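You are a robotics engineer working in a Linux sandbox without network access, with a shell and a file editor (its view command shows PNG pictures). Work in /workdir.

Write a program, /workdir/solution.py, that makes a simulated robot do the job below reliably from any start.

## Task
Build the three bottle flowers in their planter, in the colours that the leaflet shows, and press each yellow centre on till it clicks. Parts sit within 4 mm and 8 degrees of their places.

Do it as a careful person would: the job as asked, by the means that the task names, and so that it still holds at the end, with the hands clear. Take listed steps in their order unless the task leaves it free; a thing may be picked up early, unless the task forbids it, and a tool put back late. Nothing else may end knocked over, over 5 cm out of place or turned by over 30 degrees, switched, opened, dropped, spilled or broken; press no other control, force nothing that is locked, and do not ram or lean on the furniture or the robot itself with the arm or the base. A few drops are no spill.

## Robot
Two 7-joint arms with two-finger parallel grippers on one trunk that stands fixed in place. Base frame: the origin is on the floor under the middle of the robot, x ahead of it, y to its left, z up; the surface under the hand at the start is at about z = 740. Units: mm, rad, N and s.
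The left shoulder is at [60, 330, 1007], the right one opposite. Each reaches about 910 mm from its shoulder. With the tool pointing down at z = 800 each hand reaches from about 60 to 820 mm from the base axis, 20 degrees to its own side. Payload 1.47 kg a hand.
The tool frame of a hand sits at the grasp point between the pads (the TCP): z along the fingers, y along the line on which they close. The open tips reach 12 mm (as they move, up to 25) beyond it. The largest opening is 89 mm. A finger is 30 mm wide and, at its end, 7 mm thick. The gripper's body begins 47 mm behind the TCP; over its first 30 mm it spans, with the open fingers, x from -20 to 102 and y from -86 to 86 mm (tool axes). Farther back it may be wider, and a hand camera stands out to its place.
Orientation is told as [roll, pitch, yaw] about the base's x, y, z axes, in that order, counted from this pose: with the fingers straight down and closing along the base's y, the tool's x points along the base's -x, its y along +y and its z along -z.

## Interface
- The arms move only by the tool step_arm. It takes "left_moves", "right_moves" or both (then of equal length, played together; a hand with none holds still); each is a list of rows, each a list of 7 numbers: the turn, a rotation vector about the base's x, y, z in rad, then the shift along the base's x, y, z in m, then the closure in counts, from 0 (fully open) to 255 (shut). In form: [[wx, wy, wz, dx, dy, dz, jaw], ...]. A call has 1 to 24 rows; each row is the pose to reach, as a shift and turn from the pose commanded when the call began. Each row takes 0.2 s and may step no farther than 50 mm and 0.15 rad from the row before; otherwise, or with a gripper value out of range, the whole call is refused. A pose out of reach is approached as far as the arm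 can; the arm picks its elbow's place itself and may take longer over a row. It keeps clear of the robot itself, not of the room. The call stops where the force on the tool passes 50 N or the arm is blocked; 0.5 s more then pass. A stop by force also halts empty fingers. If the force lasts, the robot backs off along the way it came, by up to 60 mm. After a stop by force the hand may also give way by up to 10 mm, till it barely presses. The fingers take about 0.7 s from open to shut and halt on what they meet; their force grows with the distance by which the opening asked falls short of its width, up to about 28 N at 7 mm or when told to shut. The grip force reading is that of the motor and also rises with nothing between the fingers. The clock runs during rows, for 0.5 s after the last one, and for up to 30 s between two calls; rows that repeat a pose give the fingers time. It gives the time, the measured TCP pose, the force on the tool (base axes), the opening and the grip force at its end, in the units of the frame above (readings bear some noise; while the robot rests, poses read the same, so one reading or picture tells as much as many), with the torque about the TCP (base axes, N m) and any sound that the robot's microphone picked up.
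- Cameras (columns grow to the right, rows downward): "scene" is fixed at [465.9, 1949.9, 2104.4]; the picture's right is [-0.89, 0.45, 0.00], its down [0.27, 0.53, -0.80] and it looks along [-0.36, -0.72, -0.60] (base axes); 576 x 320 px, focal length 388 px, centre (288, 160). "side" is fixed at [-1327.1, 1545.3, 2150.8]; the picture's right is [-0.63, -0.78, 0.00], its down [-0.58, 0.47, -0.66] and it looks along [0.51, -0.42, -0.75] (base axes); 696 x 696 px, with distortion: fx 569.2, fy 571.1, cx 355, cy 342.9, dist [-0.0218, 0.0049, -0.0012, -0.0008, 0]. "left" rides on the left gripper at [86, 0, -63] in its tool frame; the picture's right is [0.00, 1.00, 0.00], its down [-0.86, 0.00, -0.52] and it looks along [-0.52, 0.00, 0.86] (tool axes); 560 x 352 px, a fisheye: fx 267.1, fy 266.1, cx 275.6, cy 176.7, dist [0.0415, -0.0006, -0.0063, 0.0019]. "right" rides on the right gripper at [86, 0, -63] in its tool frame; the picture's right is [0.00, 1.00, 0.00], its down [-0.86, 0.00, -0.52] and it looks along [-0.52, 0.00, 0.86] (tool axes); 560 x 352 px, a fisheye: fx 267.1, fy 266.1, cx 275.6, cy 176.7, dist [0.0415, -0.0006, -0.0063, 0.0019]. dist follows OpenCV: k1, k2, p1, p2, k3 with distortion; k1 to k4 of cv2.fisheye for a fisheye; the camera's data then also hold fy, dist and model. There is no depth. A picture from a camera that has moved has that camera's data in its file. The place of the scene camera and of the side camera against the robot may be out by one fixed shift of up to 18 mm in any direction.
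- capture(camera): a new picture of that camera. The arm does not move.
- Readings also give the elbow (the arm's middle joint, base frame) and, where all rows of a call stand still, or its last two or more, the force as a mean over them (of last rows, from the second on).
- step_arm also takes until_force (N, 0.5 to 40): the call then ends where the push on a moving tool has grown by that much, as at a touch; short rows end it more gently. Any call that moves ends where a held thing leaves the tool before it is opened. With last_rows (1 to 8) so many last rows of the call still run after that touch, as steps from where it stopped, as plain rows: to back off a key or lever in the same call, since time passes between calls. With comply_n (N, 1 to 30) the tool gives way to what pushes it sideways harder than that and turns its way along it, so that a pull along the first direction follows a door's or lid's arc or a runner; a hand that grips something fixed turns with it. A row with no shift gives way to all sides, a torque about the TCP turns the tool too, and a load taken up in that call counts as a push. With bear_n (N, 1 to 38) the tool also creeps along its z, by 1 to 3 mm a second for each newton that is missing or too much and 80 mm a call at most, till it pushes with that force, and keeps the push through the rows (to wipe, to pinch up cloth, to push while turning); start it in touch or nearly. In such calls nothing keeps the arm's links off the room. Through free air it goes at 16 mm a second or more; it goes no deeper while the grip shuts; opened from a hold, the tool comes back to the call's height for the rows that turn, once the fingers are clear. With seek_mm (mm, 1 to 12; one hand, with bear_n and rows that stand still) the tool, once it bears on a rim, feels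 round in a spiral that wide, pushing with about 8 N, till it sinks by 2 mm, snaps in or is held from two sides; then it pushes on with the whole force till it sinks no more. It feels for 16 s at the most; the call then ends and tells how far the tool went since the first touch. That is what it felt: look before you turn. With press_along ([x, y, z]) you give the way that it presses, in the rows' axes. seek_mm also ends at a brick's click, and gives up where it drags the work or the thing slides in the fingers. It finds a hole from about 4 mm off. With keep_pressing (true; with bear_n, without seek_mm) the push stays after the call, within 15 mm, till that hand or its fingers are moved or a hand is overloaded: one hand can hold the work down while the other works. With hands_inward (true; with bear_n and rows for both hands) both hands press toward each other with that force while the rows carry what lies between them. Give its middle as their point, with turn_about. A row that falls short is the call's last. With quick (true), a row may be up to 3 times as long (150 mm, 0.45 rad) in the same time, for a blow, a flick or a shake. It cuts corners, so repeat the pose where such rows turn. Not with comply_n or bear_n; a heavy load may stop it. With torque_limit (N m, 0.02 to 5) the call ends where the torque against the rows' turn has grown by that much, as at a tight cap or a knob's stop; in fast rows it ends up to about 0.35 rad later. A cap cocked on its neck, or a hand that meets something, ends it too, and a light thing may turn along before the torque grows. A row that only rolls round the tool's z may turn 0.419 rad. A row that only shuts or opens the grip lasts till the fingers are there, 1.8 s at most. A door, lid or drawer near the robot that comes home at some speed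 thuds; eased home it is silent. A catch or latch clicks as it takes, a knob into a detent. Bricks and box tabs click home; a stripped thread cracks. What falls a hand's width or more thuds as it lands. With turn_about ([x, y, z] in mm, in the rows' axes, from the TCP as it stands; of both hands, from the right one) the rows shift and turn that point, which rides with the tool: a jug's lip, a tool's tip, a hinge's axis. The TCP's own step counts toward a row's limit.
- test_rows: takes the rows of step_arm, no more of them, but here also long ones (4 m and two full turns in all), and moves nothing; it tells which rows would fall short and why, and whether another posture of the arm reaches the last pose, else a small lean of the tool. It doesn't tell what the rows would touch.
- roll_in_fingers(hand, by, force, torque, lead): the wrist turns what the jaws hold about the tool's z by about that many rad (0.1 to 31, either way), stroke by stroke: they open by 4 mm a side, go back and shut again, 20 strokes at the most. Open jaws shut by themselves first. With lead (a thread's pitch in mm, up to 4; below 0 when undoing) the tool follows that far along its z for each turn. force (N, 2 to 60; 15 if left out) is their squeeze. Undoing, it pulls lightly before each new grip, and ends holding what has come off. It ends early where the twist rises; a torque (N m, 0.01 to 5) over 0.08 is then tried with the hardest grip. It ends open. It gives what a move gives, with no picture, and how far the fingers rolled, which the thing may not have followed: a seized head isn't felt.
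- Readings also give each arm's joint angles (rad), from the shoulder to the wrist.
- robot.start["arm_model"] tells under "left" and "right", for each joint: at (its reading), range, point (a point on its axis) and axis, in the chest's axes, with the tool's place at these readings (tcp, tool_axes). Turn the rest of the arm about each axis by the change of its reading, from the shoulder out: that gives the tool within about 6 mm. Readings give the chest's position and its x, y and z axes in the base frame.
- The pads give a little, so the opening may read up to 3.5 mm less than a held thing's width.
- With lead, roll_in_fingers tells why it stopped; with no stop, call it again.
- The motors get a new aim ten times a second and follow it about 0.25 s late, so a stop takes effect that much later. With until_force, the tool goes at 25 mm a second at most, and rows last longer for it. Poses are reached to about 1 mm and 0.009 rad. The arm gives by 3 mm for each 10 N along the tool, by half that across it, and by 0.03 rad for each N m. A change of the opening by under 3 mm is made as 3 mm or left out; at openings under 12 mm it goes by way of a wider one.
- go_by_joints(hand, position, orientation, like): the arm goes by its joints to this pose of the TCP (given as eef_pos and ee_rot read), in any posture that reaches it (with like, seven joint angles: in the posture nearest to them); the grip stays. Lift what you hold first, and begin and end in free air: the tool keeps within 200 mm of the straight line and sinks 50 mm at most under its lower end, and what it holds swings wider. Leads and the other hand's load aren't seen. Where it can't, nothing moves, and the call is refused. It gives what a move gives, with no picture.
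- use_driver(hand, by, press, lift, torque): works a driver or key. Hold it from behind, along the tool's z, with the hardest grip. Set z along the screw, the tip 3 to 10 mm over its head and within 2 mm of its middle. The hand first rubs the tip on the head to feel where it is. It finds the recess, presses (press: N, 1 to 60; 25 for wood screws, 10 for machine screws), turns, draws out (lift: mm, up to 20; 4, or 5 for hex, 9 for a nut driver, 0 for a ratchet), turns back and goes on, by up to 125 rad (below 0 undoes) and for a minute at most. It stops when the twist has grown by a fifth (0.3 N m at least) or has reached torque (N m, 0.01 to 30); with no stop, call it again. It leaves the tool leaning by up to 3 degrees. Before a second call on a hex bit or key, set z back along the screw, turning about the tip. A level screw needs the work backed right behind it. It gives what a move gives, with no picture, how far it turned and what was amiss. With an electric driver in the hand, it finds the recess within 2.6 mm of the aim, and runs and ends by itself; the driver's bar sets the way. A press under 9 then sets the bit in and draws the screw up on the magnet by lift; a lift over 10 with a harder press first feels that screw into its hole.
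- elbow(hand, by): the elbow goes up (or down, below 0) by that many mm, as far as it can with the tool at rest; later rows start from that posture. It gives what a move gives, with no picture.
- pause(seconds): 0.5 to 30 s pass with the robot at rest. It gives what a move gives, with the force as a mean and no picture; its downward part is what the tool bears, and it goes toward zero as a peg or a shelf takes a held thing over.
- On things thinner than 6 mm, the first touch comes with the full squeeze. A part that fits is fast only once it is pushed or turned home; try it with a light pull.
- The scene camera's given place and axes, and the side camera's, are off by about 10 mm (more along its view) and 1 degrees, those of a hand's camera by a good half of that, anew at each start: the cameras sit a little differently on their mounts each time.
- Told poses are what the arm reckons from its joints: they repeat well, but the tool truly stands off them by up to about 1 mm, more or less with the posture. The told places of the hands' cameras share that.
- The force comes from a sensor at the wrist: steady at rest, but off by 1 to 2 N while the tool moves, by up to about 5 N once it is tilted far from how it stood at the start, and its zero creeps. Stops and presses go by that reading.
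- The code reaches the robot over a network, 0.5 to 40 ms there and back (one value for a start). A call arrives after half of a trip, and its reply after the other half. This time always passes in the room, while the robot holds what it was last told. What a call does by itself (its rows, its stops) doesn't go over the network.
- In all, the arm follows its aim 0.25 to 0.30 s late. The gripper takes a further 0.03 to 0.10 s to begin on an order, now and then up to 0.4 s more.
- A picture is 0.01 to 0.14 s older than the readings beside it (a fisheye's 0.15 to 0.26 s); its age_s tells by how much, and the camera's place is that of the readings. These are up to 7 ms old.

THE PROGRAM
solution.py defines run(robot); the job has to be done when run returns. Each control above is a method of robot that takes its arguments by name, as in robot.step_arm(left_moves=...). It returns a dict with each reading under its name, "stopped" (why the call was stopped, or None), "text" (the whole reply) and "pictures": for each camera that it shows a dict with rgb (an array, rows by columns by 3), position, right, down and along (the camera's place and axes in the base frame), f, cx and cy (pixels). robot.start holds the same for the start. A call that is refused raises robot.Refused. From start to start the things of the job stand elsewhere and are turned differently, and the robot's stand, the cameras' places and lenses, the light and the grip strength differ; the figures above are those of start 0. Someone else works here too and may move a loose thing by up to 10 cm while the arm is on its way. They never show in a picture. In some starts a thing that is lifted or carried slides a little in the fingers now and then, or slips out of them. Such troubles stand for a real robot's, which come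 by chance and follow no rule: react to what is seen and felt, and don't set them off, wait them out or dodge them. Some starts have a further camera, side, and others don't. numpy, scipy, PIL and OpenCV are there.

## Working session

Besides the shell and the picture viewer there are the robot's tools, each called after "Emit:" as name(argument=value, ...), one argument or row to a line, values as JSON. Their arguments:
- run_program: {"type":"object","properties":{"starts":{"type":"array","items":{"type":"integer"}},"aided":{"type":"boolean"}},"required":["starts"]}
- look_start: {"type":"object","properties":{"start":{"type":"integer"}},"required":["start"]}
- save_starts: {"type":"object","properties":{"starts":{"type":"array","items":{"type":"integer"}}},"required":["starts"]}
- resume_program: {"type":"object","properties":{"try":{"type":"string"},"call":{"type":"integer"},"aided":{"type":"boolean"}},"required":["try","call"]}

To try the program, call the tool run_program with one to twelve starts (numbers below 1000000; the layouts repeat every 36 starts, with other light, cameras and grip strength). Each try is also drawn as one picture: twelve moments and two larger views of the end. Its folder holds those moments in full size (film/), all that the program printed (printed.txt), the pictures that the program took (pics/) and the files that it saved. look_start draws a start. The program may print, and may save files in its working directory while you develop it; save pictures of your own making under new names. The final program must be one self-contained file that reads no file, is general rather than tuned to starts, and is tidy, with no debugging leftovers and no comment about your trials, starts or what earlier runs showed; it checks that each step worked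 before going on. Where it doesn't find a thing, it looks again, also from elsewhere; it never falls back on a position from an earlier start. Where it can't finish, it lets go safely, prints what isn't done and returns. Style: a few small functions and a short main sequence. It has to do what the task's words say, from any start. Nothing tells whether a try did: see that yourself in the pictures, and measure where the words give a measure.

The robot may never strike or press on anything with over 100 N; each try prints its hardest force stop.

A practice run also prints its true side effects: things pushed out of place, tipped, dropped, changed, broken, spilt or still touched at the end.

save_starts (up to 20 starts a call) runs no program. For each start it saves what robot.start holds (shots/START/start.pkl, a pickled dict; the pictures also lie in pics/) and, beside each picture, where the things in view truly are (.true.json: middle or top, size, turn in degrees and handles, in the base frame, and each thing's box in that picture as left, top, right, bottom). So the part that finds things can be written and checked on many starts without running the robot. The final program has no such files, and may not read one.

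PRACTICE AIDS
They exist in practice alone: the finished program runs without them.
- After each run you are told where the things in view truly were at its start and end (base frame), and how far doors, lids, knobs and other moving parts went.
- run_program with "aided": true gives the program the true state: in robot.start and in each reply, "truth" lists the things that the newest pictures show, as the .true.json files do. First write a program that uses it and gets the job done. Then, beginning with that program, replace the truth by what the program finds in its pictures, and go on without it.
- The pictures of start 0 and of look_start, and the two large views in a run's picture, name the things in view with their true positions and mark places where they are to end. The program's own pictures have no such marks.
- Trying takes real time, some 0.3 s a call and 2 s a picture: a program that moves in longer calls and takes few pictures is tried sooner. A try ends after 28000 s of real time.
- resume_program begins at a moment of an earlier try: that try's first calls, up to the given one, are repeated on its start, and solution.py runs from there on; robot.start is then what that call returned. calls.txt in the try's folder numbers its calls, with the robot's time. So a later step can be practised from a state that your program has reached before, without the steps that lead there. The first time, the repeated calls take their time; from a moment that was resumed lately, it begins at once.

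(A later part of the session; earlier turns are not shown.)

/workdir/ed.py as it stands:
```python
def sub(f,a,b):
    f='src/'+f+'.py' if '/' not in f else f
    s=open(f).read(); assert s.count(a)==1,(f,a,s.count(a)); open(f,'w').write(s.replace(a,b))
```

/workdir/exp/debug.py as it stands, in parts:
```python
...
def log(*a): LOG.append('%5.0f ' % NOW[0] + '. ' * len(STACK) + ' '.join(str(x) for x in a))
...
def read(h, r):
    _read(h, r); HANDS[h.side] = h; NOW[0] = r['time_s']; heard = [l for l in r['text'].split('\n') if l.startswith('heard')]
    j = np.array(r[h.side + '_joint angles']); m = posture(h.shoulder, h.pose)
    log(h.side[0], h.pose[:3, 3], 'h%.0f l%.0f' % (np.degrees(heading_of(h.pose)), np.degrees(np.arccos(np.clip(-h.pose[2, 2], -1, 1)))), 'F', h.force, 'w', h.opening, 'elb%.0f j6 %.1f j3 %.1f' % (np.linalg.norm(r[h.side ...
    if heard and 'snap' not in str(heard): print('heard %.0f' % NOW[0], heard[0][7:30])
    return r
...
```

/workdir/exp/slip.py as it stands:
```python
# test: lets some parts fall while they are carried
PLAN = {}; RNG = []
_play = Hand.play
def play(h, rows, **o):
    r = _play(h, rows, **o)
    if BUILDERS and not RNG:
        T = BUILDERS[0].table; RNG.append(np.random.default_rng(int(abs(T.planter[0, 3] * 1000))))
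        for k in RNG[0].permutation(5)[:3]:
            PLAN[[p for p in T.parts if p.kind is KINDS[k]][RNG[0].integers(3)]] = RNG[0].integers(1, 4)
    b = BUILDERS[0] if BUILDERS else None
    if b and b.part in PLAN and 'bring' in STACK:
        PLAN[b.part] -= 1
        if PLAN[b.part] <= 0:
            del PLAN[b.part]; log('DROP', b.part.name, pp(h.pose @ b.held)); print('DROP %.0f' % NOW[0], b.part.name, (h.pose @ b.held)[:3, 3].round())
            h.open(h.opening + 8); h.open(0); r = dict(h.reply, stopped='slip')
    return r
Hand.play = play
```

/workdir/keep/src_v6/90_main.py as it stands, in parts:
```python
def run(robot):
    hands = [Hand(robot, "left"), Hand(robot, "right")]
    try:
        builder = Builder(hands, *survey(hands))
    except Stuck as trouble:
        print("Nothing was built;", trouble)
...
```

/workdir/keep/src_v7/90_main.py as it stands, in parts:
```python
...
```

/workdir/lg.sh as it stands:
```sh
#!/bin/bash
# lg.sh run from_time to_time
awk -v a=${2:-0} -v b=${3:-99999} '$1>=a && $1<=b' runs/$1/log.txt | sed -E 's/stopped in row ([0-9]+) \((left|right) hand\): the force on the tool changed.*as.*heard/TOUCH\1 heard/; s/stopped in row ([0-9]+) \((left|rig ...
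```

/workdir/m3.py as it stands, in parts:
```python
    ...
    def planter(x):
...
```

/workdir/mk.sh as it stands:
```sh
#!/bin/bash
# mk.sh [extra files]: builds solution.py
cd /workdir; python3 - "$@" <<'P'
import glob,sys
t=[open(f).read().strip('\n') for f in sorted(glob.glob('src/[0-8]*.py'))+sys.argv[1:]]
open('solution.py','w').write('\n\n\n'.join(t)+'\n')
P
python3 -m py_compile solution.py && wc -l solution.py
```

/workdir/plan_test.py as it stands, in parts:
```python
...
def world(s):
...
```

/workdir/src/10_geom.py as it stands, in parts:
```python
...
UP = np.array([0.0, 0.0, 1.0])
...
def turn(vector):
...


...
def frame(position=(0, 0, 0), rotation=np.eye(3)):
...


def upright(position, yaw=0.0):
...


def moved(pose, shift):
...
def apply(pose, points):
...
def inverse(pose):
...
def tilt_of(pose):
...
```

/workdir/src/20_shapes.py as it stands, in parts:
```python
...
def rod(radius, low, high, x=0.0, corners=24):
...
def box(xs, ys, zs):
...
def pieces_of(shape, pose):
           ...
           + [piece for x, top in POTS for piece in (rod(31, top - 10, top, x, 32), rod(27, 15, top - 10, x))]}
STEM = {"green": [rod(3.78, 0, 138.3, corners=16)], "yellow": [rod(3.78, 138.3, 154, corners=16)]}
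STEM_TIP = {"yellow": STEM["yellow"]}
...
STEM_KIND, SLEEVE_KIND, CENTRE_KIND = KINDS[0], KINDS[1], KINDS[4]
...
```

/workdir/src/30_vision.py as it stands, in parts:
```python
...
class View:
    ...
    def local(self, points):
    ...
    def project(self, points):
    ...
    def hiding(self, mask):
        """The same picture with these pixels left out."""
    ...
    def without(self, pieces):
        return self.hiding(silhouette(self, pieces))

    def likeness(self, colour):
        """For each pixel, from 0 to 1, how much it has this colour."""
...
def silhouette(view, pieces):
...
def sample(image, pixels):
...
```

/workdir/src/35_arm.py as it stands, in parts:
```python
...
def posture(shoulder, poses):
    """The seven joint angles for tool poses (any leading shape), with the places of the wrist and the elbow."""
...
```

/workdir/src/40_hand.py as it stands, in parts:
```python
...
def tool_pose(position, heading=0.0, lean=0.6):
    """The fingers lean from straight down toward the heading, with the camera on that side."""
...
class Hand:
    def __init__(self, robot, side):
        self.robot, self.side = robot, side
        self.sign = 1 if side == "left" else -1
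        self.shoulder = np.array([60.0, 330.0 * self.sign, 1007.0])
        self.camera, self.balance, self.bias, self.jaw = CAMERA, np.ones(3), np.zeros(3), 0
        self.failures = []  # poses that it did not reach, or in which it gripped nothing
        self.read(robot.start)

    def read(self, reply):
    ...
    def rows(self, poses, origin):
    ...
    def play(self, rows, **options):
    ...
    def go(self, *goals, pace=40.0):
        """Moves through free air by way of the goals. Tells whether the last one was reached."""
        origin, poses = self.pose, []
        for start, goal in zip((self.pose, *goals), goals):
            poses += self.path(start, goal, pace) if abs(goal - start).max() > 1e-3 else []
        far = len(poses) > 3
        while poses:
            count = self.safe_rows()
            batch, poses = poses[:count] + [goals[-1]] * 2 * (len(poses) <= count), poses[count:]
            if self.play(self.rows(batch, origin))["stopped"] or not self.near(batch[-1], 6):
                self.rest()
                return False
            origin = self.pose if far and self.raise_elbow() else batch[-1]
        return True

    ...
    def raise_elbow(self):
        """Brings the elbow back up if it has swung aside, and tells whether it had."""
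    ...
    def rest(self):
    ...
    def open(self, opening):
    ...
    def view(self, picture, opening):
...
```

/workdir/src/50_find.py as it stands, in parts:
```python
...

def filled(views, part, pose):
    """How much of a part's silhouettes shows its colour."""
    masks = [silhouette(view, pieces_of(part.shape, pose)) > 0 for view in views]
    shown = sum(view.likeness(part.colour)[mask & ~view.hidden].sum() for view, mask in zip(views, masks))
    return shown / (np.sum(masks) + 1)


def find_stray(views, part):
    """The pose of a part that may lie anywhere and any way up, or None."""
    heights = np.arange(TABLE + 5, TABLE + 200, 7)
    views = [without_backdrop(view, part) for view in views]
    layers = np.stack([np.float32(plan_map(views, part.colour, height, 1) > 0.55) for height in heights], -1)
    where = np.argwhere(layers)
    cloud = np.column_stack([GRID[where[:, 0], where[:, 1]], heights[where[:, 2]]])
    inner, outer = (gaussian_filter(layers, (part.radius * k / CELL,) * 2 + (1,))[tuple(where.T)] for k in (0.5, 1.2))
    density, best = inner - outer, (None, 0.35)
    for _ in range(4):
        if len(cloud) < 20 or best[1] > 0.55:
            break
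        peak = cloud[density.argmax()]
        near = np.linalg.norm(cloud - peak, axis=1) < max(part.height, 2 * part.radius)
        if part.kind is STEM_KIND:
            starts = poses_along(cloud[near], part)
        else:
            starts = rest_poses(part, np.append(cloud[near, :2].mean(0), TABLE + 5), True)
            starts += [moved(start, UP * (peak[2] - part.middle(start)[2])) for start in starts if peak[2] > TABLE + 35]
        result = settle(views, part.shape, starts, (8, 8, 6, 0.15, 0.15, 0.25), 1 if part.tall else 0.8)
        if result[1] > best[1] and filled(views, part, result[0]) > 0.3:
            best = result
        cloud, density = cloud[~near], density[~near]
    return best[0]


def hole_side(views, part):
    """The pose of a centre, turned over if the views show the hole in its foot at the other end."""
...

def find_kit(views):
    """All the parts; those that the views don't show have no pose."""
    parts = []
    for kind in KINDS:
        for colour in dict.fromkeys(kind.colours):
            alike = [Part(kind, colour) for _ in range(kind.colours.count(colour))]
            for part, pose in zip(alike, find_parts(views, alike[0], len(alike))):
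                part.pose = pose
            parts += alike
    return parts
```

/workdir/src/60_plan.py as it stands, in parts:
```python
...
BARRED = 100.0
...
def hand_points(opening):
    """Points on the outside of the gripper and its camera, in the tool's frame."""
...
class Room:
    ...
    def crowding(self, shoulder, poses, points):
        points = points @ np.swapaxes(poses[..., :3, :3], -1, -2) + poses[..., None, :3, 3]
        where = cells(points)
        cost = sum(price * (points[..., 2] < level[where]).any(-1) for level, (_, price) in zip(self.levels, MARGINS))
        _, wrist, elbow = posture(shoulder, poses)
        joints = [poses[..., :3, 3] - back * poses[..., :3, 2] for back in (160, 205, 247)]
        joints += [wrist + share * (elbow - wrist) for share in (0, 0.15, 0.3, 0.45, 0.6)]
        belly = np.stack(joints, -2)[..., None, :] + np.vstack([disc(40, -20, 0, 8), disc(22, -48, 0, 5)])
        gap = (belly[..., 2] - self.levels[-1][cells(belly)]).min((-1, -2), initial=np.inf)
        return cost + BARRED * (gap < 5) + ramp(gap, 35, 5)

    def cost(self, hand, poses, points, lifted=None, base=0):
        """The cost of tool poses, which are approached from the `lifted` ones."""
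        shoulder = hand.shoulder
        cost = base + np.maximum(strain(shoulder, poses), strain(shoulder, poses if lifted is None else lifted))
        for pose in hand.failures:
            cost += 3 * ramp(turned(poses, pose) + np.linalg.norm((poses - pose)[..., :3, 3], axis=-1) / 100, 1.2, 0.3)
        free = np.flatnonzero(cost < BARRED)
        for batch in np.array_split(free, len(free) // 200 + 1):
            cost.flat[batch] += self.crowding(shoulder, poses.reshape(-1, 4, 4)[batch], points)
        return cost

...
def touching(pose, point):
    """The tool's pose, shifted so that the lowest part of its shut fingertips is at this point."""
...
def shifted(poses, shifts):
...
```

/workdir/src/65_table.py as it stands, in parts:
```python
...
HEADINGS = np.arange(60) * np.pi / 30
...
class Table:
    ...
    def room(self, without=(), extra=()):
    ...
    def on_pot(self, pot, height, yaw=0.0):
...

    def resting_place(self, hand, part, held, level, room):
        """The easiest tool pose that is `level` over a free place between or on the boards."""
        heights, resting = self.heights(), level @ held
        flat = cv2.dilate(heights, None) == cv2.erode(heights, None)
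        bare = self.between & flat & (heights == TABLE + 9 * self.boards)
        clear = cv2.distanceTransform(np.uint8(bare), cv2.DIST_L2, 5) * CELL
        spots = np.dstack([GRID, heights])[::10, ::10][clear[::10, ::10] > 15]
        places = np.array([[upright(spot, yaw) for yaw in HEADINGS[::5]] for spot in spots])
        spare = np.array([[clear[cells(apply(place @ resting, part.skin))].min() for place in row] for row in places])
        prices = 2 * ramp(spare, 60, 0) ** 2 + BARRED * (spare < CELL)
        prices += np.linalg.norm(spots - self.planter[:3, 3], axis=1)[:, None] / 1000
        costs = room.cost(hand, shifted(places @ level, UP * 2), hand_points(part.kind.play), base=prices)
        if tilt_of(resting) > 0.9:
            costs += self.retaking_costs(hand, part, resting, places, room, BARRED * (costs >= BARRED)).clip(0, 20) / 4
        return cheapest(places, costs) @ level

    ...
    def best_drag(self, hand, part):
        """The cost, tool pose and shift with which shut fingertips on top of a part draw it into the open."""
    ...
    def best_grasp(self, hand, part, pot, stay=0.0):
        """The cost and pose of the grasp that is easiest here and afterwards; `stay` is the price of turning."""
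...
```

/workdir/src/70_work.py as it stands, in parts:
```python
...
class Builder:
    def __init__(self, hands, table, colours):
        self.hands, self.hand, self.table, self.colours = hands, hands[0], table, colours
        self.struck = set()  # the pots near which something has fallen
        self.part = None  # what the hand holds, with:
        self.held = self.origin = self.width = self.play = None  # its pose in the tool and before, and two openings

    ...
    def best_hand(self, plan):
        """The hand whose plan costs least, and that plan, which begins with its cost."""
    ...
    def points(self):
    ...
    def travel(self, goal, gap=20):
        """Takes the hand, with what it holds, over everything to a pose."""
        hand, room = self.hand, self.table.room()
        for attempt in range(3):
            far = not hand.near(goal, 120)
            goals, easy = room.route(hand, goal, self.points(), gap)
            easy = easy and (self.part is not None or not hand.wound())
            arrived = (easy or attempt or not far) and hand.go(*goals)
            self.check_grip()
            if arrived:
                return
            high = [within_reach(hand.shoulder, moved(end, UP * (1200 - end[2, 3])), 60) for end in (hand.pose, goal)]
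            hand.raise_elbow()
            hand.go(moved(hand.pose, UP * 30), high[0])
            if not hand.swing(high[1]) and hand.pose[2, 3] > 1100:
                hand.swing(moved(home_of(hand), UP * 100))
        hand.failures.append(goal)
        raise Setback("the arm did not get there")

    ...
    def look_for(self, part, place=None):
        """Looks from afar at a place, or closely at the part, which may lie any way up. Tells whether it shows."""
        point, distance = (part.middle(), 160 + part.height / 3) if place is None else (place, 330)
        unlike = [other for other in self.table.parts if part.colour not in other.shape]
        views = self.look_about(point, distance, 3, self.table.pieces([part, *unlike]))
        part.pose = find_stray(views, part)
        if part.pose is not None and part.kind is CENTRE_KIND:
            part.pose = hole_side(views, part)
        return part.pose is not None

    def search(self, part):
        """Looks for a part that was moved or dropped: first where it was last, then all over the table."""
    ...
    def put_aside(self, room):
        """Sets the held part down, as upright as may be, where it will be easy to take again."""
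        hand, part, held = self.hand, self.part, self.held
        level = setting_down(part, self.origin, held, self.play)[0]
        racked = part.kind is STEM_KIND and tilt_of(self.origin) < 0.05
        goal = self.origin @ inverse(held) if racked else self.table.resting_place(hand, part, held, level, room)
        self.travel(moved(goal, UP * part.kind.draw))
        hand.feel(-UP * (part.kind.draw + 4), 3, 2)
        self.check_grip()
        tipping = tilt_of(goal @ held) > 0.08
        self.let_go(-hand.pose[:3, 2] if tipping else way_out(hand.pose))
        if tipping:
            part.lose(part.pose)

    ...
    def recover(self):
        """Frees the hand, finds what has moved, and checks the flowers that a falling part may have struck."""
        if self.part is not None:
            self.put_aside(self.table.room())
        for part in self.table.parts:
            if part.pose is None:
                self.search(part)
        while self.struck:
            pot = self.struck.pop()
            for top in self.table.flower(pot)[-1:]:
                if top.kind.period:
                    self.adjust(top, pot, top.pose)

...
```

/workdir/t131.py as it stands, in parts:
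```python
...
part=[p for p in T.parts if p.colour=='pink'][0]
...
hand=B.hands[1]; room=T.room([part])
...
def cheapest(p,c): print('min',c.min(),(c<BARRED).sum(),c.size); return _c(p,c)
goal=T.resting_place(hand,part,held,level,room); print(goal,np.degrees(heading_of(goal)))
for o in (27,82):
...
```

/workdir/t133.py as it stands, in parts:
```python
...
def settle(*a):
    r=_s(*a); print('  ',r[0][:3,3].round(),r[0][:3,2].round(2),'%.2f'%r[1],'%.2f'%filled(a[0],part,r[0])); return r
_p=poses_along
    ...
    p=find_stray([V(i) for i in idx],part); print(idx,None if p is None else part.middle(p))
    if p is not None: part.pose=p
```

```bash
cd /workdir && grep -n "find_planter_again" runs/027_start130/log.txt | head; ./lg.sh 027_start130 985 1640 | awk '!/^ *[0-9]+ [lr] / || /TOUCH|heard|stopped/' | grep -v ' pic ' | cut -c1-150 | head -120
```

```text
194:  229 . . . find_planter_again
 986 SETBACK the yellow centre has slipped out of the fingers
 986 SETBACK the yellow centre has slipped out of the fingers
 986 SETBACK the yellow centre has slipped out of the fingers
 986 search yellow centre
 986 look_for yellow centre
 998 settle ['yellow'] [583.2 59.5 745.2] ax[1.7 -2.9] yaw -3 d [-0.3 0.5 0.2] share 0.84
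 998 look_for yellow centre
 1022 settle ['yellow'] [583.2 59.1 743.7] ax[-1.5 0.6] yaw 0 d [0.5 0.3 -1.3] share 0.82
 1022 adjust blue small ring 0
 1022 sits blue small ring
 1022 settle ['blue'] [508.6 12.8 881.6] ax[-0. -0.] yaw -57 d [-0.4 -0.4 0.1] share 0.88
 1022 adjust white small ring 1
 1022 sits white small ring
 1022 settle ['white'] [498.7 106.5 915.7] ax[0. 0.] yaw 17 d [0. 0. 0.] share 0.00
 1031 settle ['white'] [500.6 106.3 916.7] ax[-0. -0.] yaw 17 d [1.9 -0.2 1.] share 0.97
 1031 adjust orange small ring 2
 1031 sits orange small ring
 1031 settle ['orange'] [493.3 199.4 894.7] ax[0.1 -0.] yaw 88 d [-0.2 0.2 -1.4] share 0.91
 1031 add_next
 1031 rearrange yellow centre
 1031 fetch yellow centre
 1042 look_for yellow centre
 1062 settle ['yellow'] [583.7 58.8 744.8] ax[-0.2 0.7] yaw -3 d [-0.1 0.1 -0.2] share 0.87
 1062 grip yellow centre
 1080 fit ['yellow'] [-0.6 0. 14.2] ax[-39. -0.1] yaw -143 d [0.7 -0.4 1.2] share 0.42
 1080 settle ['yellow'] [-0.6 0. 14.2] ax[-39. -0.1] yaw -143 d [0.7 -0.4 1.2] share 0.42
 1080 fit ['yellow'] [-1.3 0.4 12.9] ax[-39. -0.6] yaw -143 d [0. 0. 0.] share 0.00
 1080 put_aside
 1095 l [530.7 401.5 780.4] h-67 l32 F [0.5 0.9 0.2] w 26.4 j3 0.1 TOUCH
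 1095 let_go
 1098 SETBACK the yellow centre had to be set right first
 1098 search yellow centre
 1098 look_for yellow centre
 1112 settle ['yellow'] [528.5 420.8 764.8] ax[0.3 -0.9 -0.] yaw 21 d [-1.8 5.9 19.8] share 0.84
 1112 look_for yellow centre
 1135 settle ['yellow'] [533. 408.4 764.4] ax[-0.4 0.9 0.] yaw -162 d [2.8 -6.9 19.4] share 0.87
 1135 add_next
 1135 rearrange yellow centre
 1135 fetch yellow centre
 1149 look_for yellow centre
 1162 settle ['yellow'] [528.2 421. 764.8] ax[0.4 -0.9 -0.] yaw 23 d [-2.2 5.6 19.8] share 0.81
 1162 grip yellow centre
 1176 fit ['yellow'] [-0.6 -0.1 17.6] ax[0.9 0. -0.5] yaw 88 d [0.4 -0.4 -1.] share 0.90
 1176 settle ['yellow'] [-0.5 -0.2 17.5] ax[0.9 0. -0.5] yaw 88 d [0.1 -0.1 -0.1] share 0.88
 1176 fit ['yellow'] [-0.6 -0.1 17.6] ax[0.9 0. -0.5] yaw 88 d [0. 0. 0.] share 0.90
 1176 put_aside
 1193 l [524.4 430.4 775.4] h-88 l62 F [-0.1 -1.1 1.3] w 26.4 j3 -0.3 TOUCH
 1193 let_go
 1196 SETBACK the yellow centre had to be set right first
 1196 add_next
 1212 fetch yellow centre 1
 1214 inspect yellow centre
 1222 settle ['yellow'] [526.8 -475. 741.1] ax[-1. 1.9] yaw 4 d [-0.7 0.2 -1.] share 0.92
 1222 fit ['yellow'] [526.6 -474.8 741.] ax[0. 0.] yaw 0 d [-0.2 0.2 -0.1] share 0.92
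 1222 fit ['yellow'] [526.6 -474.8 741.] ax[0. 0.] yaw 0 d [0. 0. 0.] share 0.91
 1222 grip yellow centre
 1230 fit ['yellow'] [-9.6 -0. 30.2] ax[0.3 0. -1.] yaw 127 d [-0.7 -0.2 1.5] share 0.89
 1230 settle ['yellow'] [-9.9 -0.1 30.5] ax[0.3 0. -1.] yaw 127 d [-0.3 -0. 0.3] share 0.89
 1230 fit ['yellow'] [-9.6 -0. 30.2] ax[0.3 0. -1.] yaw 127 d [0. 0. 0.] share 0.90
 1230 put_on 1
 1230 bring 1
 1238 settle ['yellow'] [-9.5 -0. 30.1] ax[0.3 0. -1.] yaw 127 d [0.1 0. -0.1] share 0.83
 1238 fit ['yellow'] [-9.6 -0. 30.2] ax[0.3 0. -1.] yaw 127 d [0. 0. 0.] share 0.82
 1240 settle ['yellow'] [-9.5 -0. 30.1] ax[0.3 0. -1.] yaw 127 d [0.1 0. -0.1] share 0.81
 1240 fit ['yellow'] [-9.6 -0. 30.2] ax[0.3 0. -1.] yaw 127 d [0. 0. 0.] share 0.78
 1240 fit ['yellow'] [498.7 106.3 791.4] ax[0. 0.] yaw -85 d [-0.7 0. 0.2] share 0.83
 1240 thread 18
 1242 settle ['yellow'] [-9.8 -0.1 30.4] ax[0.3 0. -1.] yaw 127 d [-0.2 -0. 0.2] share 0.74
 1242 fit ['yellow'] [-9.6 -0. 30.2] ax[0.3 0. -1.] yaw 127 d [0. 0. 0.] share 0.74
 1248 press
 1256 r [498. 105.6 964.7] h53 l18 F [-1.3 1.4 17.3] w 26.8 j3 -0.0 heard: snap
 1258 let_go
 1262 sits yellow centre
 1262 settle ['yellow'] [499.1 106.7 935.8] ax[-0. 0.] yaw -0 d [0.5 0.3 0.4] share 0.94
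 1262 add_next
 1262 fetch yellow centre 0
 1267 inspect yellow centre
 1274 settle ['yellow'] [424.8 -76.3 749.8] ax[-3.7 3.3] yaw 0 d [-1.6 -0.1 -1.5] share 0.90
 1274 fit ['yellow'] [424.3 -75.9 749.6] ax[0. 0.] yaw 0 d [-0.5 0.4 -0.1] share 0.86
 1274 fit ['yellow'] [424.3 -75.9 749.6] ax[0. 0.] yaw 0 d [0. 0. 0.] share 0.88
 1274 grip yellow centre
 1283 fit ['yellow'] [-8.1 -0. 26.2] ax[0.3 0. -1.] yaw 80 d [0.3 -0.3 -1.4] share 0.94
 1283 settle ['yellow'] [-7.9 -0.1 26.] ax[0.3 0. -1.] yaw 80 d [0.2 -0.1 -0.2] share 0.95
 1283 fit ['yellow'] [-8.1 -0. 26.2] ax[0.3 0. -1.] yaw 80 d [0. 0. 0.] share 0.94
 1283 put_on 0
 1283 bring 0
 1286 settle ['yellow'] [-8.1 -0. 26.3] ax[0.3 0. -1.] yaw 80 d [0. -0. 0.] share 0.95
 1286 fit ['yellow'] [-8.1 -0. 26.2] ax[0.3 0. -1.] yaw 80 d [0. 0. 0.] share 0.95
 1288 settle ['yellow'] [-7.8 -0.1 26.] ax[0.3 0. -1.] yaw 80 d [0.3 -0.1 -0.2] share 0.95
 1288 fit ['yellow'] [-8.1 -0. 26.2] ax[0.3 0. -1.] yaw 80 d [0. 0. 0.] share 0.92
 1288 fit ['yellow'] [506.8 13. 757.] ax[0. 0.] yaw -85 d [-1. 0.3 -0.2] share 0.73
 1288 thread 18
 1291 settle ['yellow'] [-7.6 0. 25.9] ax[0.3 0. -1.] yaw 80 d [0.5 0. -0.3] share 0.92
 1291 fit ['yellow'] [-8.1 -0. 26.2] ax[0.3 0. -1.] yaw 80 d [0. 0. 0.] share 0.87
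 1296 press
 1302 r [506.1 13. 928.3] h96 l17 F [-0.7 1.8 15.1] w 26.8 j3 -0.1 heard: snap
 1304 let_go
 1307 sits yellow centre
 1307 settle ['yellow'] [507. 13.5 902.6] ax[0. -0.] yaw -7 d [0.2 0.5 1.6] share 0.96
 1307 add_next
 1315 fetch yellow centre 2
 1317 inspect yellow centre
 1326 settle ['yellow'] [529. 429.1 762.3] ax[-5. -6.1] yaw -177 d [3.8 14.1 -4.5] share 0.33
 1326 fit ['yellow'] [529.5 429.8 758.2] ax[0. 0.] yaw 0 d [0.5 0.7 -4.] share 0.39
 1326 fit ['yellow'] [529.5 429.8 758.2] ax[0. 0.] yaw 0 d [0. 0. 0.] share 0.39
 1326 grip yellow centre
 1335 fit ['yellow'] [-10.3 -0.5 29.] ax[0.3 0. -0.9] yaw 109 d [-0.4 0. 1.2] share 0.30
 1335 settle ['yellow'] [-16.5 -0.4 36.3] ax[0.3 0. -0.9] yaw 108 d [-6.6 0.1 8.6] share 0.38
 1335 fit ['yellow'] [-10. -0.5 27.8] ax[0.3 0. -0.9] yaw 109 d [0. 0. 0.] share 0.27
 1335 put_on 2
 1335 bring 2
 1340 settle ['yellow'] [-11.4 -0.1 32.5] ax[0.3 -0. -0.9] yaw 107 d [-1.5 0.4 4.8] share 0.37
 1340 fit ['yellow'] [-10. -0.5 27.8] ax[0.3 0. -0.9] yaw 109 d [0. 0. 0.] share 0.23
 1343 settle ['yellow'] [-7.3 -0.1 30.2] ax[0.1 -0. -1.] yaw 107 d [2.7 0.4 2.4] share 0.32
 1343 fit ['yellow'] [-10. -0.5 27.8] ax[0.3 0. -0.9] yaw 109 d [0. 0. 0.] share 0.11
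 1343 fit ['yellow'] [493.2 199.5 770.6] ax[0. 0.] yaw -85 d [2.2 -0.5 -0.7] share 0.60
 1343 thread 18
 1345 settle ['yellow'] [-16.7 -0.3 36.6] ax[0.3 -0. -0.9] yaw 108 d [-6.7 0.3 8.8] share 0.39
 1345 fit ['yellow'] [-10. -0.5 27.8] ax[0.3 0. -0.9] yaw 109 d [0. 0. 0.] share 0.27
 1348 l [495.1 197.9 962.4] h35 l18 F [0.6 0.9 1.3] w 28.4 j3 0.5 TOUCH
```

```bash
cd /workdir && python3 - <<'P'
import re
for s in (124,127,128,129,130,131,132):
    out=[]
    for l in open(f'runs/027_start{s}/log.txt'):
        m=re.search(r'^\s*(\d+).*F \[([^\]]*)\]',l)
        if m:
            f=[float(x) for x in m.group(2).split()]
            n=sum(x*x for x in f)**.5
            d=l.count('. ')
            if n>9: out.append(f'{m.group(1)}:{n:.0f}')
    print(s,' '.join(out))
P
```

```text
124 1010:11 1011:13 1012:15 1131:10 1132:13 1134:15 1135:15 1175:9 1177:11 1178:14 1179:16
127 970:11 971:14 973:15 1030:11 1031:13 1033:15 1340:9 1341:11 1342:14
128 1226:14 1228:16 1229:19 1285:13 1286:15 1344:13 1346:15 1347:16
129 1169:10 1170:13 1171:15 1211:11 1213:13 1214:15 1215:17 1504:10 1505:11 1506:14 1508:15
130 1252:10 1254:13 1255:15 1256:17 1299:11 1301:14 1302:15 1575:10 1577:12 1578:15 1580:17 1581:14 1832:11 1833:15 1835:17
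131 1269:37 1270:36 1279:34 1280:33 1774:10 1776:13 1777:14 1778:16 1822:9 1824:11 1825:14 1826:16 1828:17 1879:10 1880:12 1881:15 1883:17
132 1321:9 1323:13 1324:15 1325:18 1375:10 1376:12 1378:15 1379:16 1425:11 1426:13 1428:15
```

```bash
cd /workdir && python3 - <<'P'
from ed import sub
sub('30_vision','''        return self.hiding(silhouette(self, pieces))
''','''        return self.hiding(silhouette(self, filter(len, map(self.ahead, pieces))))

    def ahead(self, piece):
        """What lies well in front of the camera of a convex piece."""
        depth = self.local(piece)[:, 2:] - 16
        near, far = depth[:, 0] <= 0, depth[:, 0] > 0
        cuts = piece[far, None] + (piece[near] - piece[far, None]) * depth[far, None] / (depth[far, None] - depth[near])
        return np.vstack([piece[far], *cuts])
''')
sub('50_find','''    density, best = inner - outer, (None, 0.35)
    for _ in range(4):
        if len(cloud) < 20 or best[1] > 0.55:
            break
        peak''','''    density, found = inner - outer, []
    while len(cloud) >= 20 and len(found) < 4 and all(share < 0.55 for share, _ in found):
        peak''')
sub('50_find','''        result = settle(views, part.shape, starts, (8, 8, 6, 0.15, 0.15, 0.25), 1 if part.tall else 0.8)
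        if result[1] > best[1] and filled(views, part, result[0]) > 0.3:
            best = result
        cloud, density = cloud[~near], density[~near]
    return best[0]
''','''        found.append(stray_fit(views, part, starts))
        cloud, density = cloud[~near], density[~near]
    if part.pose is not None:
        found.append(stray_fit(views, part, [part.pose]))
    return max([(0.35, None), *found], key=lambda result: result[0])[1]
''')
sub('50_find','''def filled(views, part, pose):
    """How much of a part's silhouettes shows its colour."""
    masks = [silhouette(view, pieces_of(part.shape, pose)) > 0 for view in views]
    shown = sum(view.likeness(part.colour)[mask & ~view.hidden].sum() for view, mask in zip(views, masks))
    return shown / (np.sum(masks) + 1)
''','''def stray_fit(views, part, starts):
    """The merit and pose of the best fit; it has no merit if little of its silhouettes shows the part's colour."""
    pose, share = settle(views, part.shape, starts, (8, 8, 6, 0.15, 0.15, 0.25), 1 if part.tall else 0.8)
    masks = [silhouette(view, pieces_of(part.shape, pose)) > 0 for view in views]
    shown = sum(view.likeness(part.colour)[mask & ~view.hidden].sum() for view, mask in zip(views, masks))
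    return share * (shown > 0.3 * np.sum(masks)), pose
''')
sub('60_plan','''        _, wrist, elbow = posture(shoulder, poses)
        joints =''','''        cost += (self.levels[0][where] - points[..., 2]).max(-1, initial=0).clip(0, BARRED)
        _, wrist, elbow = posture(shoulder, poses)
        joints =''')
sub('60_plan','''        free = np.flatnonzero(cost < BARRED)
''','''        free = np.flatnonzero(cost < BARRED)
        cost += 2 * BARRED * (cost >= BARRED)
''')
sub('65_table','''    def resting_place(self, hand, part, held, level, room):''','''    def resting_place(self, hand, part, held, level, opening, room):''')
sub('65_table','''shifted(places @ level, UP * 2), hand_points(part.kind.play), base=prices)''','''shifted(places @ level, UP * 2), hand_points(opening), base=prices)''')
sub('70_work','''        racked = part.kind is STEM_KIND and tilt_of(self.origin) < 0.05
        goal = self.origin @ inverse(held) if racked else self.table.resting_place(hand, part, held, level, room)
''','''        if part.kind is STEM_KIND and tilt_of(self.origin) < 0.05:
            goal = self.origin @ inverse(held)
        else:
            goal = self.table.resting_place(hand, part, held, level, self.play, room)
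''')
sub('40_hand','''            if self.play(self.rows(batch, origin))["stopped"] or not self.near(batch[-1], 6):
                self.rest()
''','''            stopped = self.play(self.rows(batch, origin))["stopped"] or ""
            self.bumped = "force" in stopped or np.linalg.norm(self.force) > 15
            if stopped or not self.near(batch[-1], 6):
                self.rest()
''')
sub('40_hand','''        self.failures = []  # poses that it did not reach, or in which it gripped nothing
''','''        self.failures = []  # poses that it did not reach, or in which it gripped nothing
        self.bumped = False  # whether its last move through free air met something
''')
sub('70_work','''            hand.raise_elbow()
            hand.go(moved(hand.pose, UP * 30), high[0])
''','''            if hand.bumped:
                self.struck = {0, 1, 2}
                hand.go(moved(hand.pose, UP * 60))
                break
            hand.raise_elbow()
            hand.go(moved(hand.pose, UP * 30), high[0])
''')
sub('70_work','''the pots near which something has fallen''','''the pots whose flowers may have been struck''')
sub('70_work','''checks the flowers that a falling part may have struck''','''checks the flowers that may have been struck''')
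P
grep -h "stopped in\|stopped" runs/02*/log.txt | sed -E 's/.*(stopped.*)/\1/; s/[0-9]+/N/g' | cut -c1-110 | sort | uniq -c | sort -rn | head
sed -i 's/,level,room)/,level,FULL_OPENING,room)/' t131.py; sed -i "s/,'%.2f'%filled(a\[0\],part,r\[0\])//; /for z in np.unique/d" t133.py t124.py; python3 t131.py | tail -7; python3 t133.py; python3 t124.py; awk 'length>120 {print FILENAME": "FNR}' src/*.py; cat rec_test.py
```

```text
      2 stopped in row N (right hand): the held thing left the tool; the commanded pose is now the measured one heard:
      2 stopped in row N (left hand): the held thing left the tool; the commanded pose is now the measured one
      1 stopped in row N (right hand): the force on the tool passed its limit at N N (the readings are from after the 
      1 stopped in row N (right hand): the arm was blocked (forearm on something outside); the commanded pose is now t
      1 stopped (right hand): the arm was blocked; the commanded pose is now the measured one
min 0.7325747073771754 115 2160
[[  -0.46    0.86    0.21  596.12]
 [   0.78    0.5    -0.37 -152.83]
 [  -0.42   -0.01   -0.91  767.23]
 [   0.      0.      0.      1.  ]] 120.3664105468348
27 [113.34] [0.]
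82 [104.39] [0.]
[array([ 480., -463.,  748.]), array([ 565., -462.,  749.]), array([ 650., -462.,  748.])]
   cloud 212 [ 492.5 -162.5  745. ] [505.  -27.5 752. ]
   [ 495. -164.  743.] [ 0.05  1.   -0.  ] 0.70
(24, 25, 26) [499.05 -87.18 742.63]
   cloud 173 [ 492.5 -162.5  745. ] [502.5 -50.  752. ]
   [502. -26. 744.] [-0.05 -1.    0.  ] 0.62
   [ 495. -165.  744.] [ 0.05  1.   -0.  ] 0.61
(27, 28, 29) [ 498.29 -103.27  743.7 ]
   cloud 163 [ 492.5 -162.5  745. ] [502.5 -50.  752. ]
   [ 495. -166.  743.] [0.05 1.   0.01] 0.62
   [502. -26. 743.] [-0.05 -1.   -0.  ] 0.62
(33, 34, 35) [ 498.22 -103.26  742.96]
   [163.01 299.09 798.88] [-1.    0.01  0.08] 0.30
   [548.23  82.45 905.22] [-0.06  0.08  0.99] 0.84
   [544.87 477.94 752.16] [0.11 0.   0.99] 0.10
(113, 114, 115) [547.69  83.21 914.17]
   [483.83  -1.85 740.99] [0.11 0.04 0.99] 0.34
   [ 355.72 -111.54  748.13] [ 0.32 -0.48  0.82] 0.51
   [303.21 -18.79 751.03] [ 0.01 -0.19  0.98] 0.34
   [283.94 207.03 769.14] [-0.78 -0.02 -0.62] 0.28
   [549.22 474.98 749.93] [-0.01 -0.01  1.  ] 0.00
(116, 117, 118) None
# rec_test.py KIND SEED N : kinematic recovery loop after a drop
__name__='x'; exec(open('plan_test.py').read())
rng=np.random.default_rng(int(sys.argv[2])); K=KINDS[int(sys.argv[1])]
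def drop(T,part,start,near):
    Hh=paint(T.ground.copy(),pieces_of(PLANTER,T.planter)+T.pieces([part]))
    Hh=paint(T.ground.copy(),pieces_of(PLANTER,T.planter)+[q for p in T.loose() if p is not part for q in pieces_of(p.shape,p.pose)])
    while 1:
        t=1 if near else rng.random()**2; xy=start[:2]*(1-t)+T.planter[:2,3]*t+rng.normal(0,50,2)*(1,1+near)
        way=turn(UP*rng.uniform(0,7))@(turn([np.pi/2,0,0]) if part.tall or (K is CENTRE_KIND and rng.random()<.3) else np.eye(3) if rng.random()<.4 else turn([np.pi-(.21 if K.period and rng.random()<.7 else 0),0,0]))
        if K is SLEEVE_KIND: way=way@turn(UP*np.pi*rng.integers(2))
        pose=frame([*xy,0],way)@frame(-UP*part.height/2); c=apply(pose,np.vstack([part.corners,rod(3,0,1)+UP*part.height/2]+[disc(4,h) for h in np.arange(0,part.height,8)]))
        g=Hh[cells(c)]
        if g.max()<750 and g.max()==g.min() and T.planter[0,3]-150<xy[0]<850: return moved(pose,UP*(g.max()-c[:,2].min()))
W=[int(f[3:-4]) for f in sorted(glob.glob('v/t*.pkl'))]; fails=0
for rep in range(int(sys.argv[3])):
    s=rng.choice(W); B=world(s); T=B.table; n=rng.integers(3)
    for k in KINDS[:KINDS.index(K)+1]:
        for pot,p in enumerate([p for p in T.parts if p.kind is k]):
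            if k is K and pot==n: part=p; break
            p.pot=pot; p.pose=T.on_pot(pot,k.seat,k.yaw)
    part.pose=drop(T,part,part.pose[:3,3],rep%2); o=f'{s}:{(inverse(T.planter)@frame(part.middle()))[:2,3].round().astype(int)} t{tilt_of(part.pose):.1f}'; t0=time.process_time()
    for it in range(8):
        cost,p,pot,h=B.choose(K)
        if cost<BARRED:
            o+=f' {"PUT" if p is part else "other"}{cost:.1f}'; p.pot=pot; p.pose=T.on_pot(pot,K.seat,K.yaw)
            if p is part: break
            continue
        h,(c,g)=B.best_hand(lambda h:T.best_grasp(h,p,None))
        if c<BARRED:
            held,lay,play=inverse(g)@p.pose,p.pose,p.play(); room=T.room([p]); p.pose=None
            goal=T.resting_place(h,p,held,setting_down(p,lay,held,play)[0],room); q=goal@held; tl=tilt_of(q); o+=f' move{c:.1f}>{tl:.1f}'
            g0=T.ground[cells(p.middle(q))]
            if not p.tall and tl>.08:
                way=np.eye(3) if tl<(1.6 if K.period else .8) else turn([np.pi,0,0]) if K.period or tl>2.4 else turn(UP*np.arctan2(q[1,2],q[0,2]))@turn([0,np.pi/2,0])
                q=frame(p.middle(q),way)@frame(-UP*p.height/2)
            p.pose=moved(q,UP*(g0-apply(q,p.corners)[:,2].min()))
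        else:
            h,(c,tool,shift)=B.best_hand(lambda h:T.best_drag(h,p)); o+=f' drag{c:.1f}'
            if c>=BARRED: o+=' STUCK'; fails+=1; break
            p.pose=moved(p.pose,shift)
    else: o+=' LOOP'; fails+=1
    print(o,'%.0fs'%(time.process_time()-t0),flush=True)
print(K.name,'fails',fails)
```

```bash
cd /workdir && python3 - <<'P'
from ed import sub
sub('50_find','''def find_kit(views):''','''def tip_side(views, part):
    """The pose of a stem, turned end for end if the views show its yellow tip at the other end."""
    def yellow(pose):
        tip = apply(pose, box((-1, 1), (-1, 1), STEM_BODY + np.array([4, 8, 12])))
        return sum(sample(view.likeness("yellow"), view.project(tip)[None]).sum() for view in views)

    return max(part.pose, part.pose @ frame(UP * STEM_BODY, turn([np.pi, 0, 0])), key=yellow)


def find_kit(views):''')
sub('20_shapes','''STEM = {"green": [rod(3.78, 0, 138.3, corners=16)], "yellow": [rod(3.78, 138.3, 154, corners=16)]}''','''STEM_BODY = 138.3
STEM = {"green": [rod(3.78, 0, STEM_BODY, corners=16)], "yellow": [rod(3.78, STEM_BODY, 154, corners=16)]}''')
sub('70_work','''        if part.pose is not None and part.kind is CENTRE_KIND:
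            part.pose = hole_side(views, part)
''','''        if part.pose is not None and part.kind in (STEM_KIND, CENTRE_KIND):
            part.pose = (tip_side if part.tall else hole_side)(views, part)
''')
sub('/workdir/rec_test.py','[0],room); q=goal','[0],play,room); q=goal')
P
sed -i 's/    if p is not None: part.pose=p/    if p is not None: part.pose=p; part.pose=tip_side([V(i) for i in idx],part); print("  ->",part.pose[:3,3],part.pose[:3,2])/' t133.py; python3 t133.py | grep -e '->'
(python3 rec_test.py 2 1 10 > v/r2.txt; python3 rec_test.py 0 1 10 > v/r0.txt) & (python3 rec_test.py 3 2 8 > v/r3.txt; python3 rec_test.py 4 1 8 > v/r4.txt;  python3 rec_test.py 1 1 6 > v/r1.txt); wait; cat v/r[0-4].txt
grep -n " 15[0-9]\.[0-9] s" runs/027_start133/calls.txt; grep -n " 11\(0[5-9]\|1[0-5]\)\.[0-9] s" runs/027_start131/calls.txt; ls exp; cat exp/resume*.py 2>/dev/null | head -40
```

```text
  -> [ 495.05 -164.08  742.95] [ 0.05  1.   -0.  ]
  -> [ 495.25 -164.49  743.79] [ 0.05  1.   -0.  ]
  -> [ 495.16 -164.72  742.84] [0.05 1.   0.  ]
133:[207 -49] t1.6 PUT0.6 2s
125:[ 9 45] t1.6 drag158.4 STUCK 4s
41:[239 -82] t1.6 PUT0.3 6s
40:[-40  72] t1.6 drag3.5 move0.2>1.6 PUT0.5 7s
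46:[483  96] t1.6 PUT0.6 4s
118:[242 -45] t1.6 PUT1.8 2s
120:[236  27] t1.6 PUT0.5 6s
42:[-88  44] t1.6 move1.8>1.6 PUT0.4 13s
38:[231  41] t1.6 PUT1.3 4s
124:[ 32 134] t1.6 PUT0.8 1s
stem fails 1
133:[260 -68] t1.6 move0.3>0.0 PUT0.1 6s
37:[244 -85] t1.6 move0.3>0.0 PUT0.1 10s
40:[211 -99] t1.6 move8.8>0.0 other0.3 PUT0.0 5s
44:[-89 -77] t1.6 move10.0>1.6 move1.3>0.0 PUT0.2 3s
37:[179  25] t1.6 move0.6>0.0 PUT0.1 1s
111:[274  26] t1.6 move0.0>0.0 PUT0.3 7s
sleeve fails 0
133:[-233   86] t2.9 move6.3>1.4 other0.1 PUT0.1 3s
131:[  -4 -136] t2.9 move7.0>1.7 move5.8>1.5 PUT0.1 3s
43:[-320  -62] t0.0 PUT0.0 0s
44:[246  -3] t0.0 PUT0.2 0s
52:[ -35 -141] t3.1 move6.0>1.5 PUT0.2 3s
40:[-76  80] t0.0 PUT12.8 1s
124:[-499   34] t2.9 move7.2>1.8 move5.8>1.5 PUT0.2 3s
52:[-38  80] t3.1 move12.6>1.6 move5.8>1.5 PUT0.5 5s
126:[-365  -31] t0.0 PUT0.3 1s
123:[215  -7] t0.0 other1.0 PUT0.3 2s
large ring fails 0
49:[-296  -33] t2.9 move6.8>1.4 other0.3 PUT0.1 6s
51:[-126  -74] t3.1 move6.6>1.5 other0.4 other0.1 PUT0.1 9s
125:[   3 -138] t2.9 move6.7>1.4 PUT0.1 3s
124:[ -70 -156] t3.1 move6.2>1.5 other0.7 PUT0.2 3s
116:[26 90] t0.0 PUT1.8 1s
116:[ 20 -80] t2.9 drag1.3 move12.2>1.6 other0.4 other0.3 PUT0.0 12s
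43:[ -33 -139] t2.9 move6.8>1.6 move6.1>1.5 other0.5 PUT0.0 8s
53:[43 80] t2.9 drag10.9 drag4.5 move8.2>1.6 move6.1>1.5 other0.5 PUT0.1 18s
small ring fails 0
133:[-88 112] t0.0 PUT0.8 2s
131:[ 189 -136] t1.6 move2.6>0.1 PUT2.5 2s
44:[ 317 -139] t3.1 move7.8>1.6 move2.3>0.1 other0.6 other0.1 PUT0.1 17s
43:[-63 -55] t1.6 move19.7>1.3 move2.3>0.1 PUT0.7 7s
122:[  29 -112] t1.6 move4.4>1.0 move2.3>0.4 PUT1.0 7s
43:[-65 -56] t3.1 move16.5>1.7 move2.3>0.1 PUT0.7 13s
53:[24 75] t0.0 drag8.3 PUT3.2 5s
111:[229  34] t3.1 move7.7>1.6 move2.2>0.4 PUT0.9 6s
centre fails 0
87:87 151.0 s step_arm
88:88 152.4 s step_arm
89:89 153.4 s pause
90:90 156.1 s step_arm
91:91 156.1 s capture
92:92 159.0 s step_arm
548:548 1106.9 s step_arm
549:549 1108.3 s step_arm
550:550 1109.9 s step_arm
551:551 1110.9 s pause
552:552 1113.6 s step_arm
553:553 1113.7 s capture
common.py
debug.py
dragtest.py
drop.py
e1.py
e2.py
e3.py
e4.py
e5.py
e9.py
slip.py
weak.py
```

```bash
cd /workdir && python3 - <<'P'
from ed import sub
sub('65_table','''        tools = np.array([touching(tool_pose(top, way, lean) @ upright((0, 0, 0), roll), top)
                          for way in HEADINGS[::2] for lean in (0.3, 0.6, 0.9) for roll in (0, -0.8, 0.8, -1.6, 1.6)])
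        tools = tools[np.argsort(room.cost(hand, shifted(tools, UP * 2), hand_points(0)))[:50]]
''','''        tools = np.array([touching(tool_pose(top, way, lean) @ upright((0, 0, 0), roll), top)
                          for way in HEADINGS[::2] for lean in (0.3, 0.6, 0.9) for roll in (0, -0.8, 0.8, -1.6, 1.6)])
        if part.tall:  # the flat of the fingertips may also press it a little aside of its axis or nearer its ends
            along = part.pose[:3, 2] * (1, 1, 0)
            tools = np.vstack([shifted(tools, along * part.height * x + np.cross(along, UP) * y)
                               for x in (-0.25, 0, 0.25) for y in (-4.5, 4.5)])
        tools = tools[np.argsort(room.cost(hand, shifted(tools, UP * 2), hand_points(0)))[:50]]
''')
P
cat > tdrag.py <<'P'
__name__='x'; exec(open('plan_test.py').read())
for s in (125,133,40):
  for x,y in ((9,45),(20,-41),(-30,48),(60,41),(0,-44)):
    B=world(s); T=B.table; st=[p for p in T.parts if p.kind is STEM_KIND]; part=st[0]
    st[1].pot=1; st[1].pose=T.on_pot(1,-30)
    part.pose=T.planter@frame((x-77,y,3.8),turn([0,np.pi/2,0])); part.pose[2,3]=743.8; t0=time.process_time()
    c0=B.best_hand(lambda h:T.best_grasp(h,part,None))[1][0]
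    h,(c,tool,shift)=B.best_hand(lambda h:T.best_drag(h,part))
    print(s,x,y,'grasp %.0f drag %.1f'%(c0,c),(inverse(T.planter)@tool)[:3,3],T.planter[:3,:3].T@shift,'%.0fs'%(time.process_time()-t0),flush=True)
P
python3 tdrag.py
```

```text
125 9 45 grasp 100 drag 5.6 [-35.67  57.85  33.1 ] [-34.86  28.46   0.  ] 4s
125 20 -41 grasp 100 drag 5.3 [ 63.54 -54.57  33.1 ] [ -7.22 -44.42   0.  ] 4s
125 -30 48 grasp 100 drag 4.9 [-64.93  57.9   34.53] [-34.86  28.46   0.  ] 4s
125 60 41 grasp 100 drag 10.4 [28.57 53.1  33.1 ] [-34.86  28.46   0.  ] 4s
125 0 -44 grasp 100 drag 2.2 [ 45.32 -56.33  33.1 ] [ -7.22 -44.42   0.  ] 5s
133 9 45 grasp 100 drag 6.2 [56.49 54.7  32.94] [24.02 38.05  0.  ] 4s
133 20 -41 grasp 100 drag 5.9 [ 67.49 -50.68  32.94] [ -1.77 -44.97   0.  ] 5s
133 -30 48 grasp 100 drag 3.6 [-64.47  57.57  34.37] [24.02 38.05  0.  ] 5s
133 60 41 grasp 100 drag 108.5 [63.37 48.57 35.17] [24.02 38.05  0.  ] 4s
133 0 -44 grasp 100 drag 2.9 [ 47.49 -53.68  32.94] [ 20.95 -39.83   0.  ] 5s
40 9 45 grasp 100 drag 11.1 [50.52 52.92 35.22] [41.73 16.84  0.  ] 4s
40 20 -41 grasp 100 drag 105.3 [ 61.76 -55.36  32.99] [-12.55 -89.12   0.  ] 5s
40 -30 48 grasp 100 drag 4.5 [-67.57  58.91  34.43] [-35.45  27.72   0.  ] 4s
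40 60 41 grasp 100 drag 114.9 [63.02 48.92 35.22] [41.73 16.84  0.  ] 4s
40 0 -44 grasp 100 drag 1.8 [-31.52 -56.18  32.99] [ 33.69 -83.46   0.  ] 4s
```

```bash
cd /workdir && ./mk.sh src/90_main.py exp/debug.py exp/slip.py; awk 'length>120 {print FILENAME": "FNR}' src/*.py
```

```text
1849 solution.py
```

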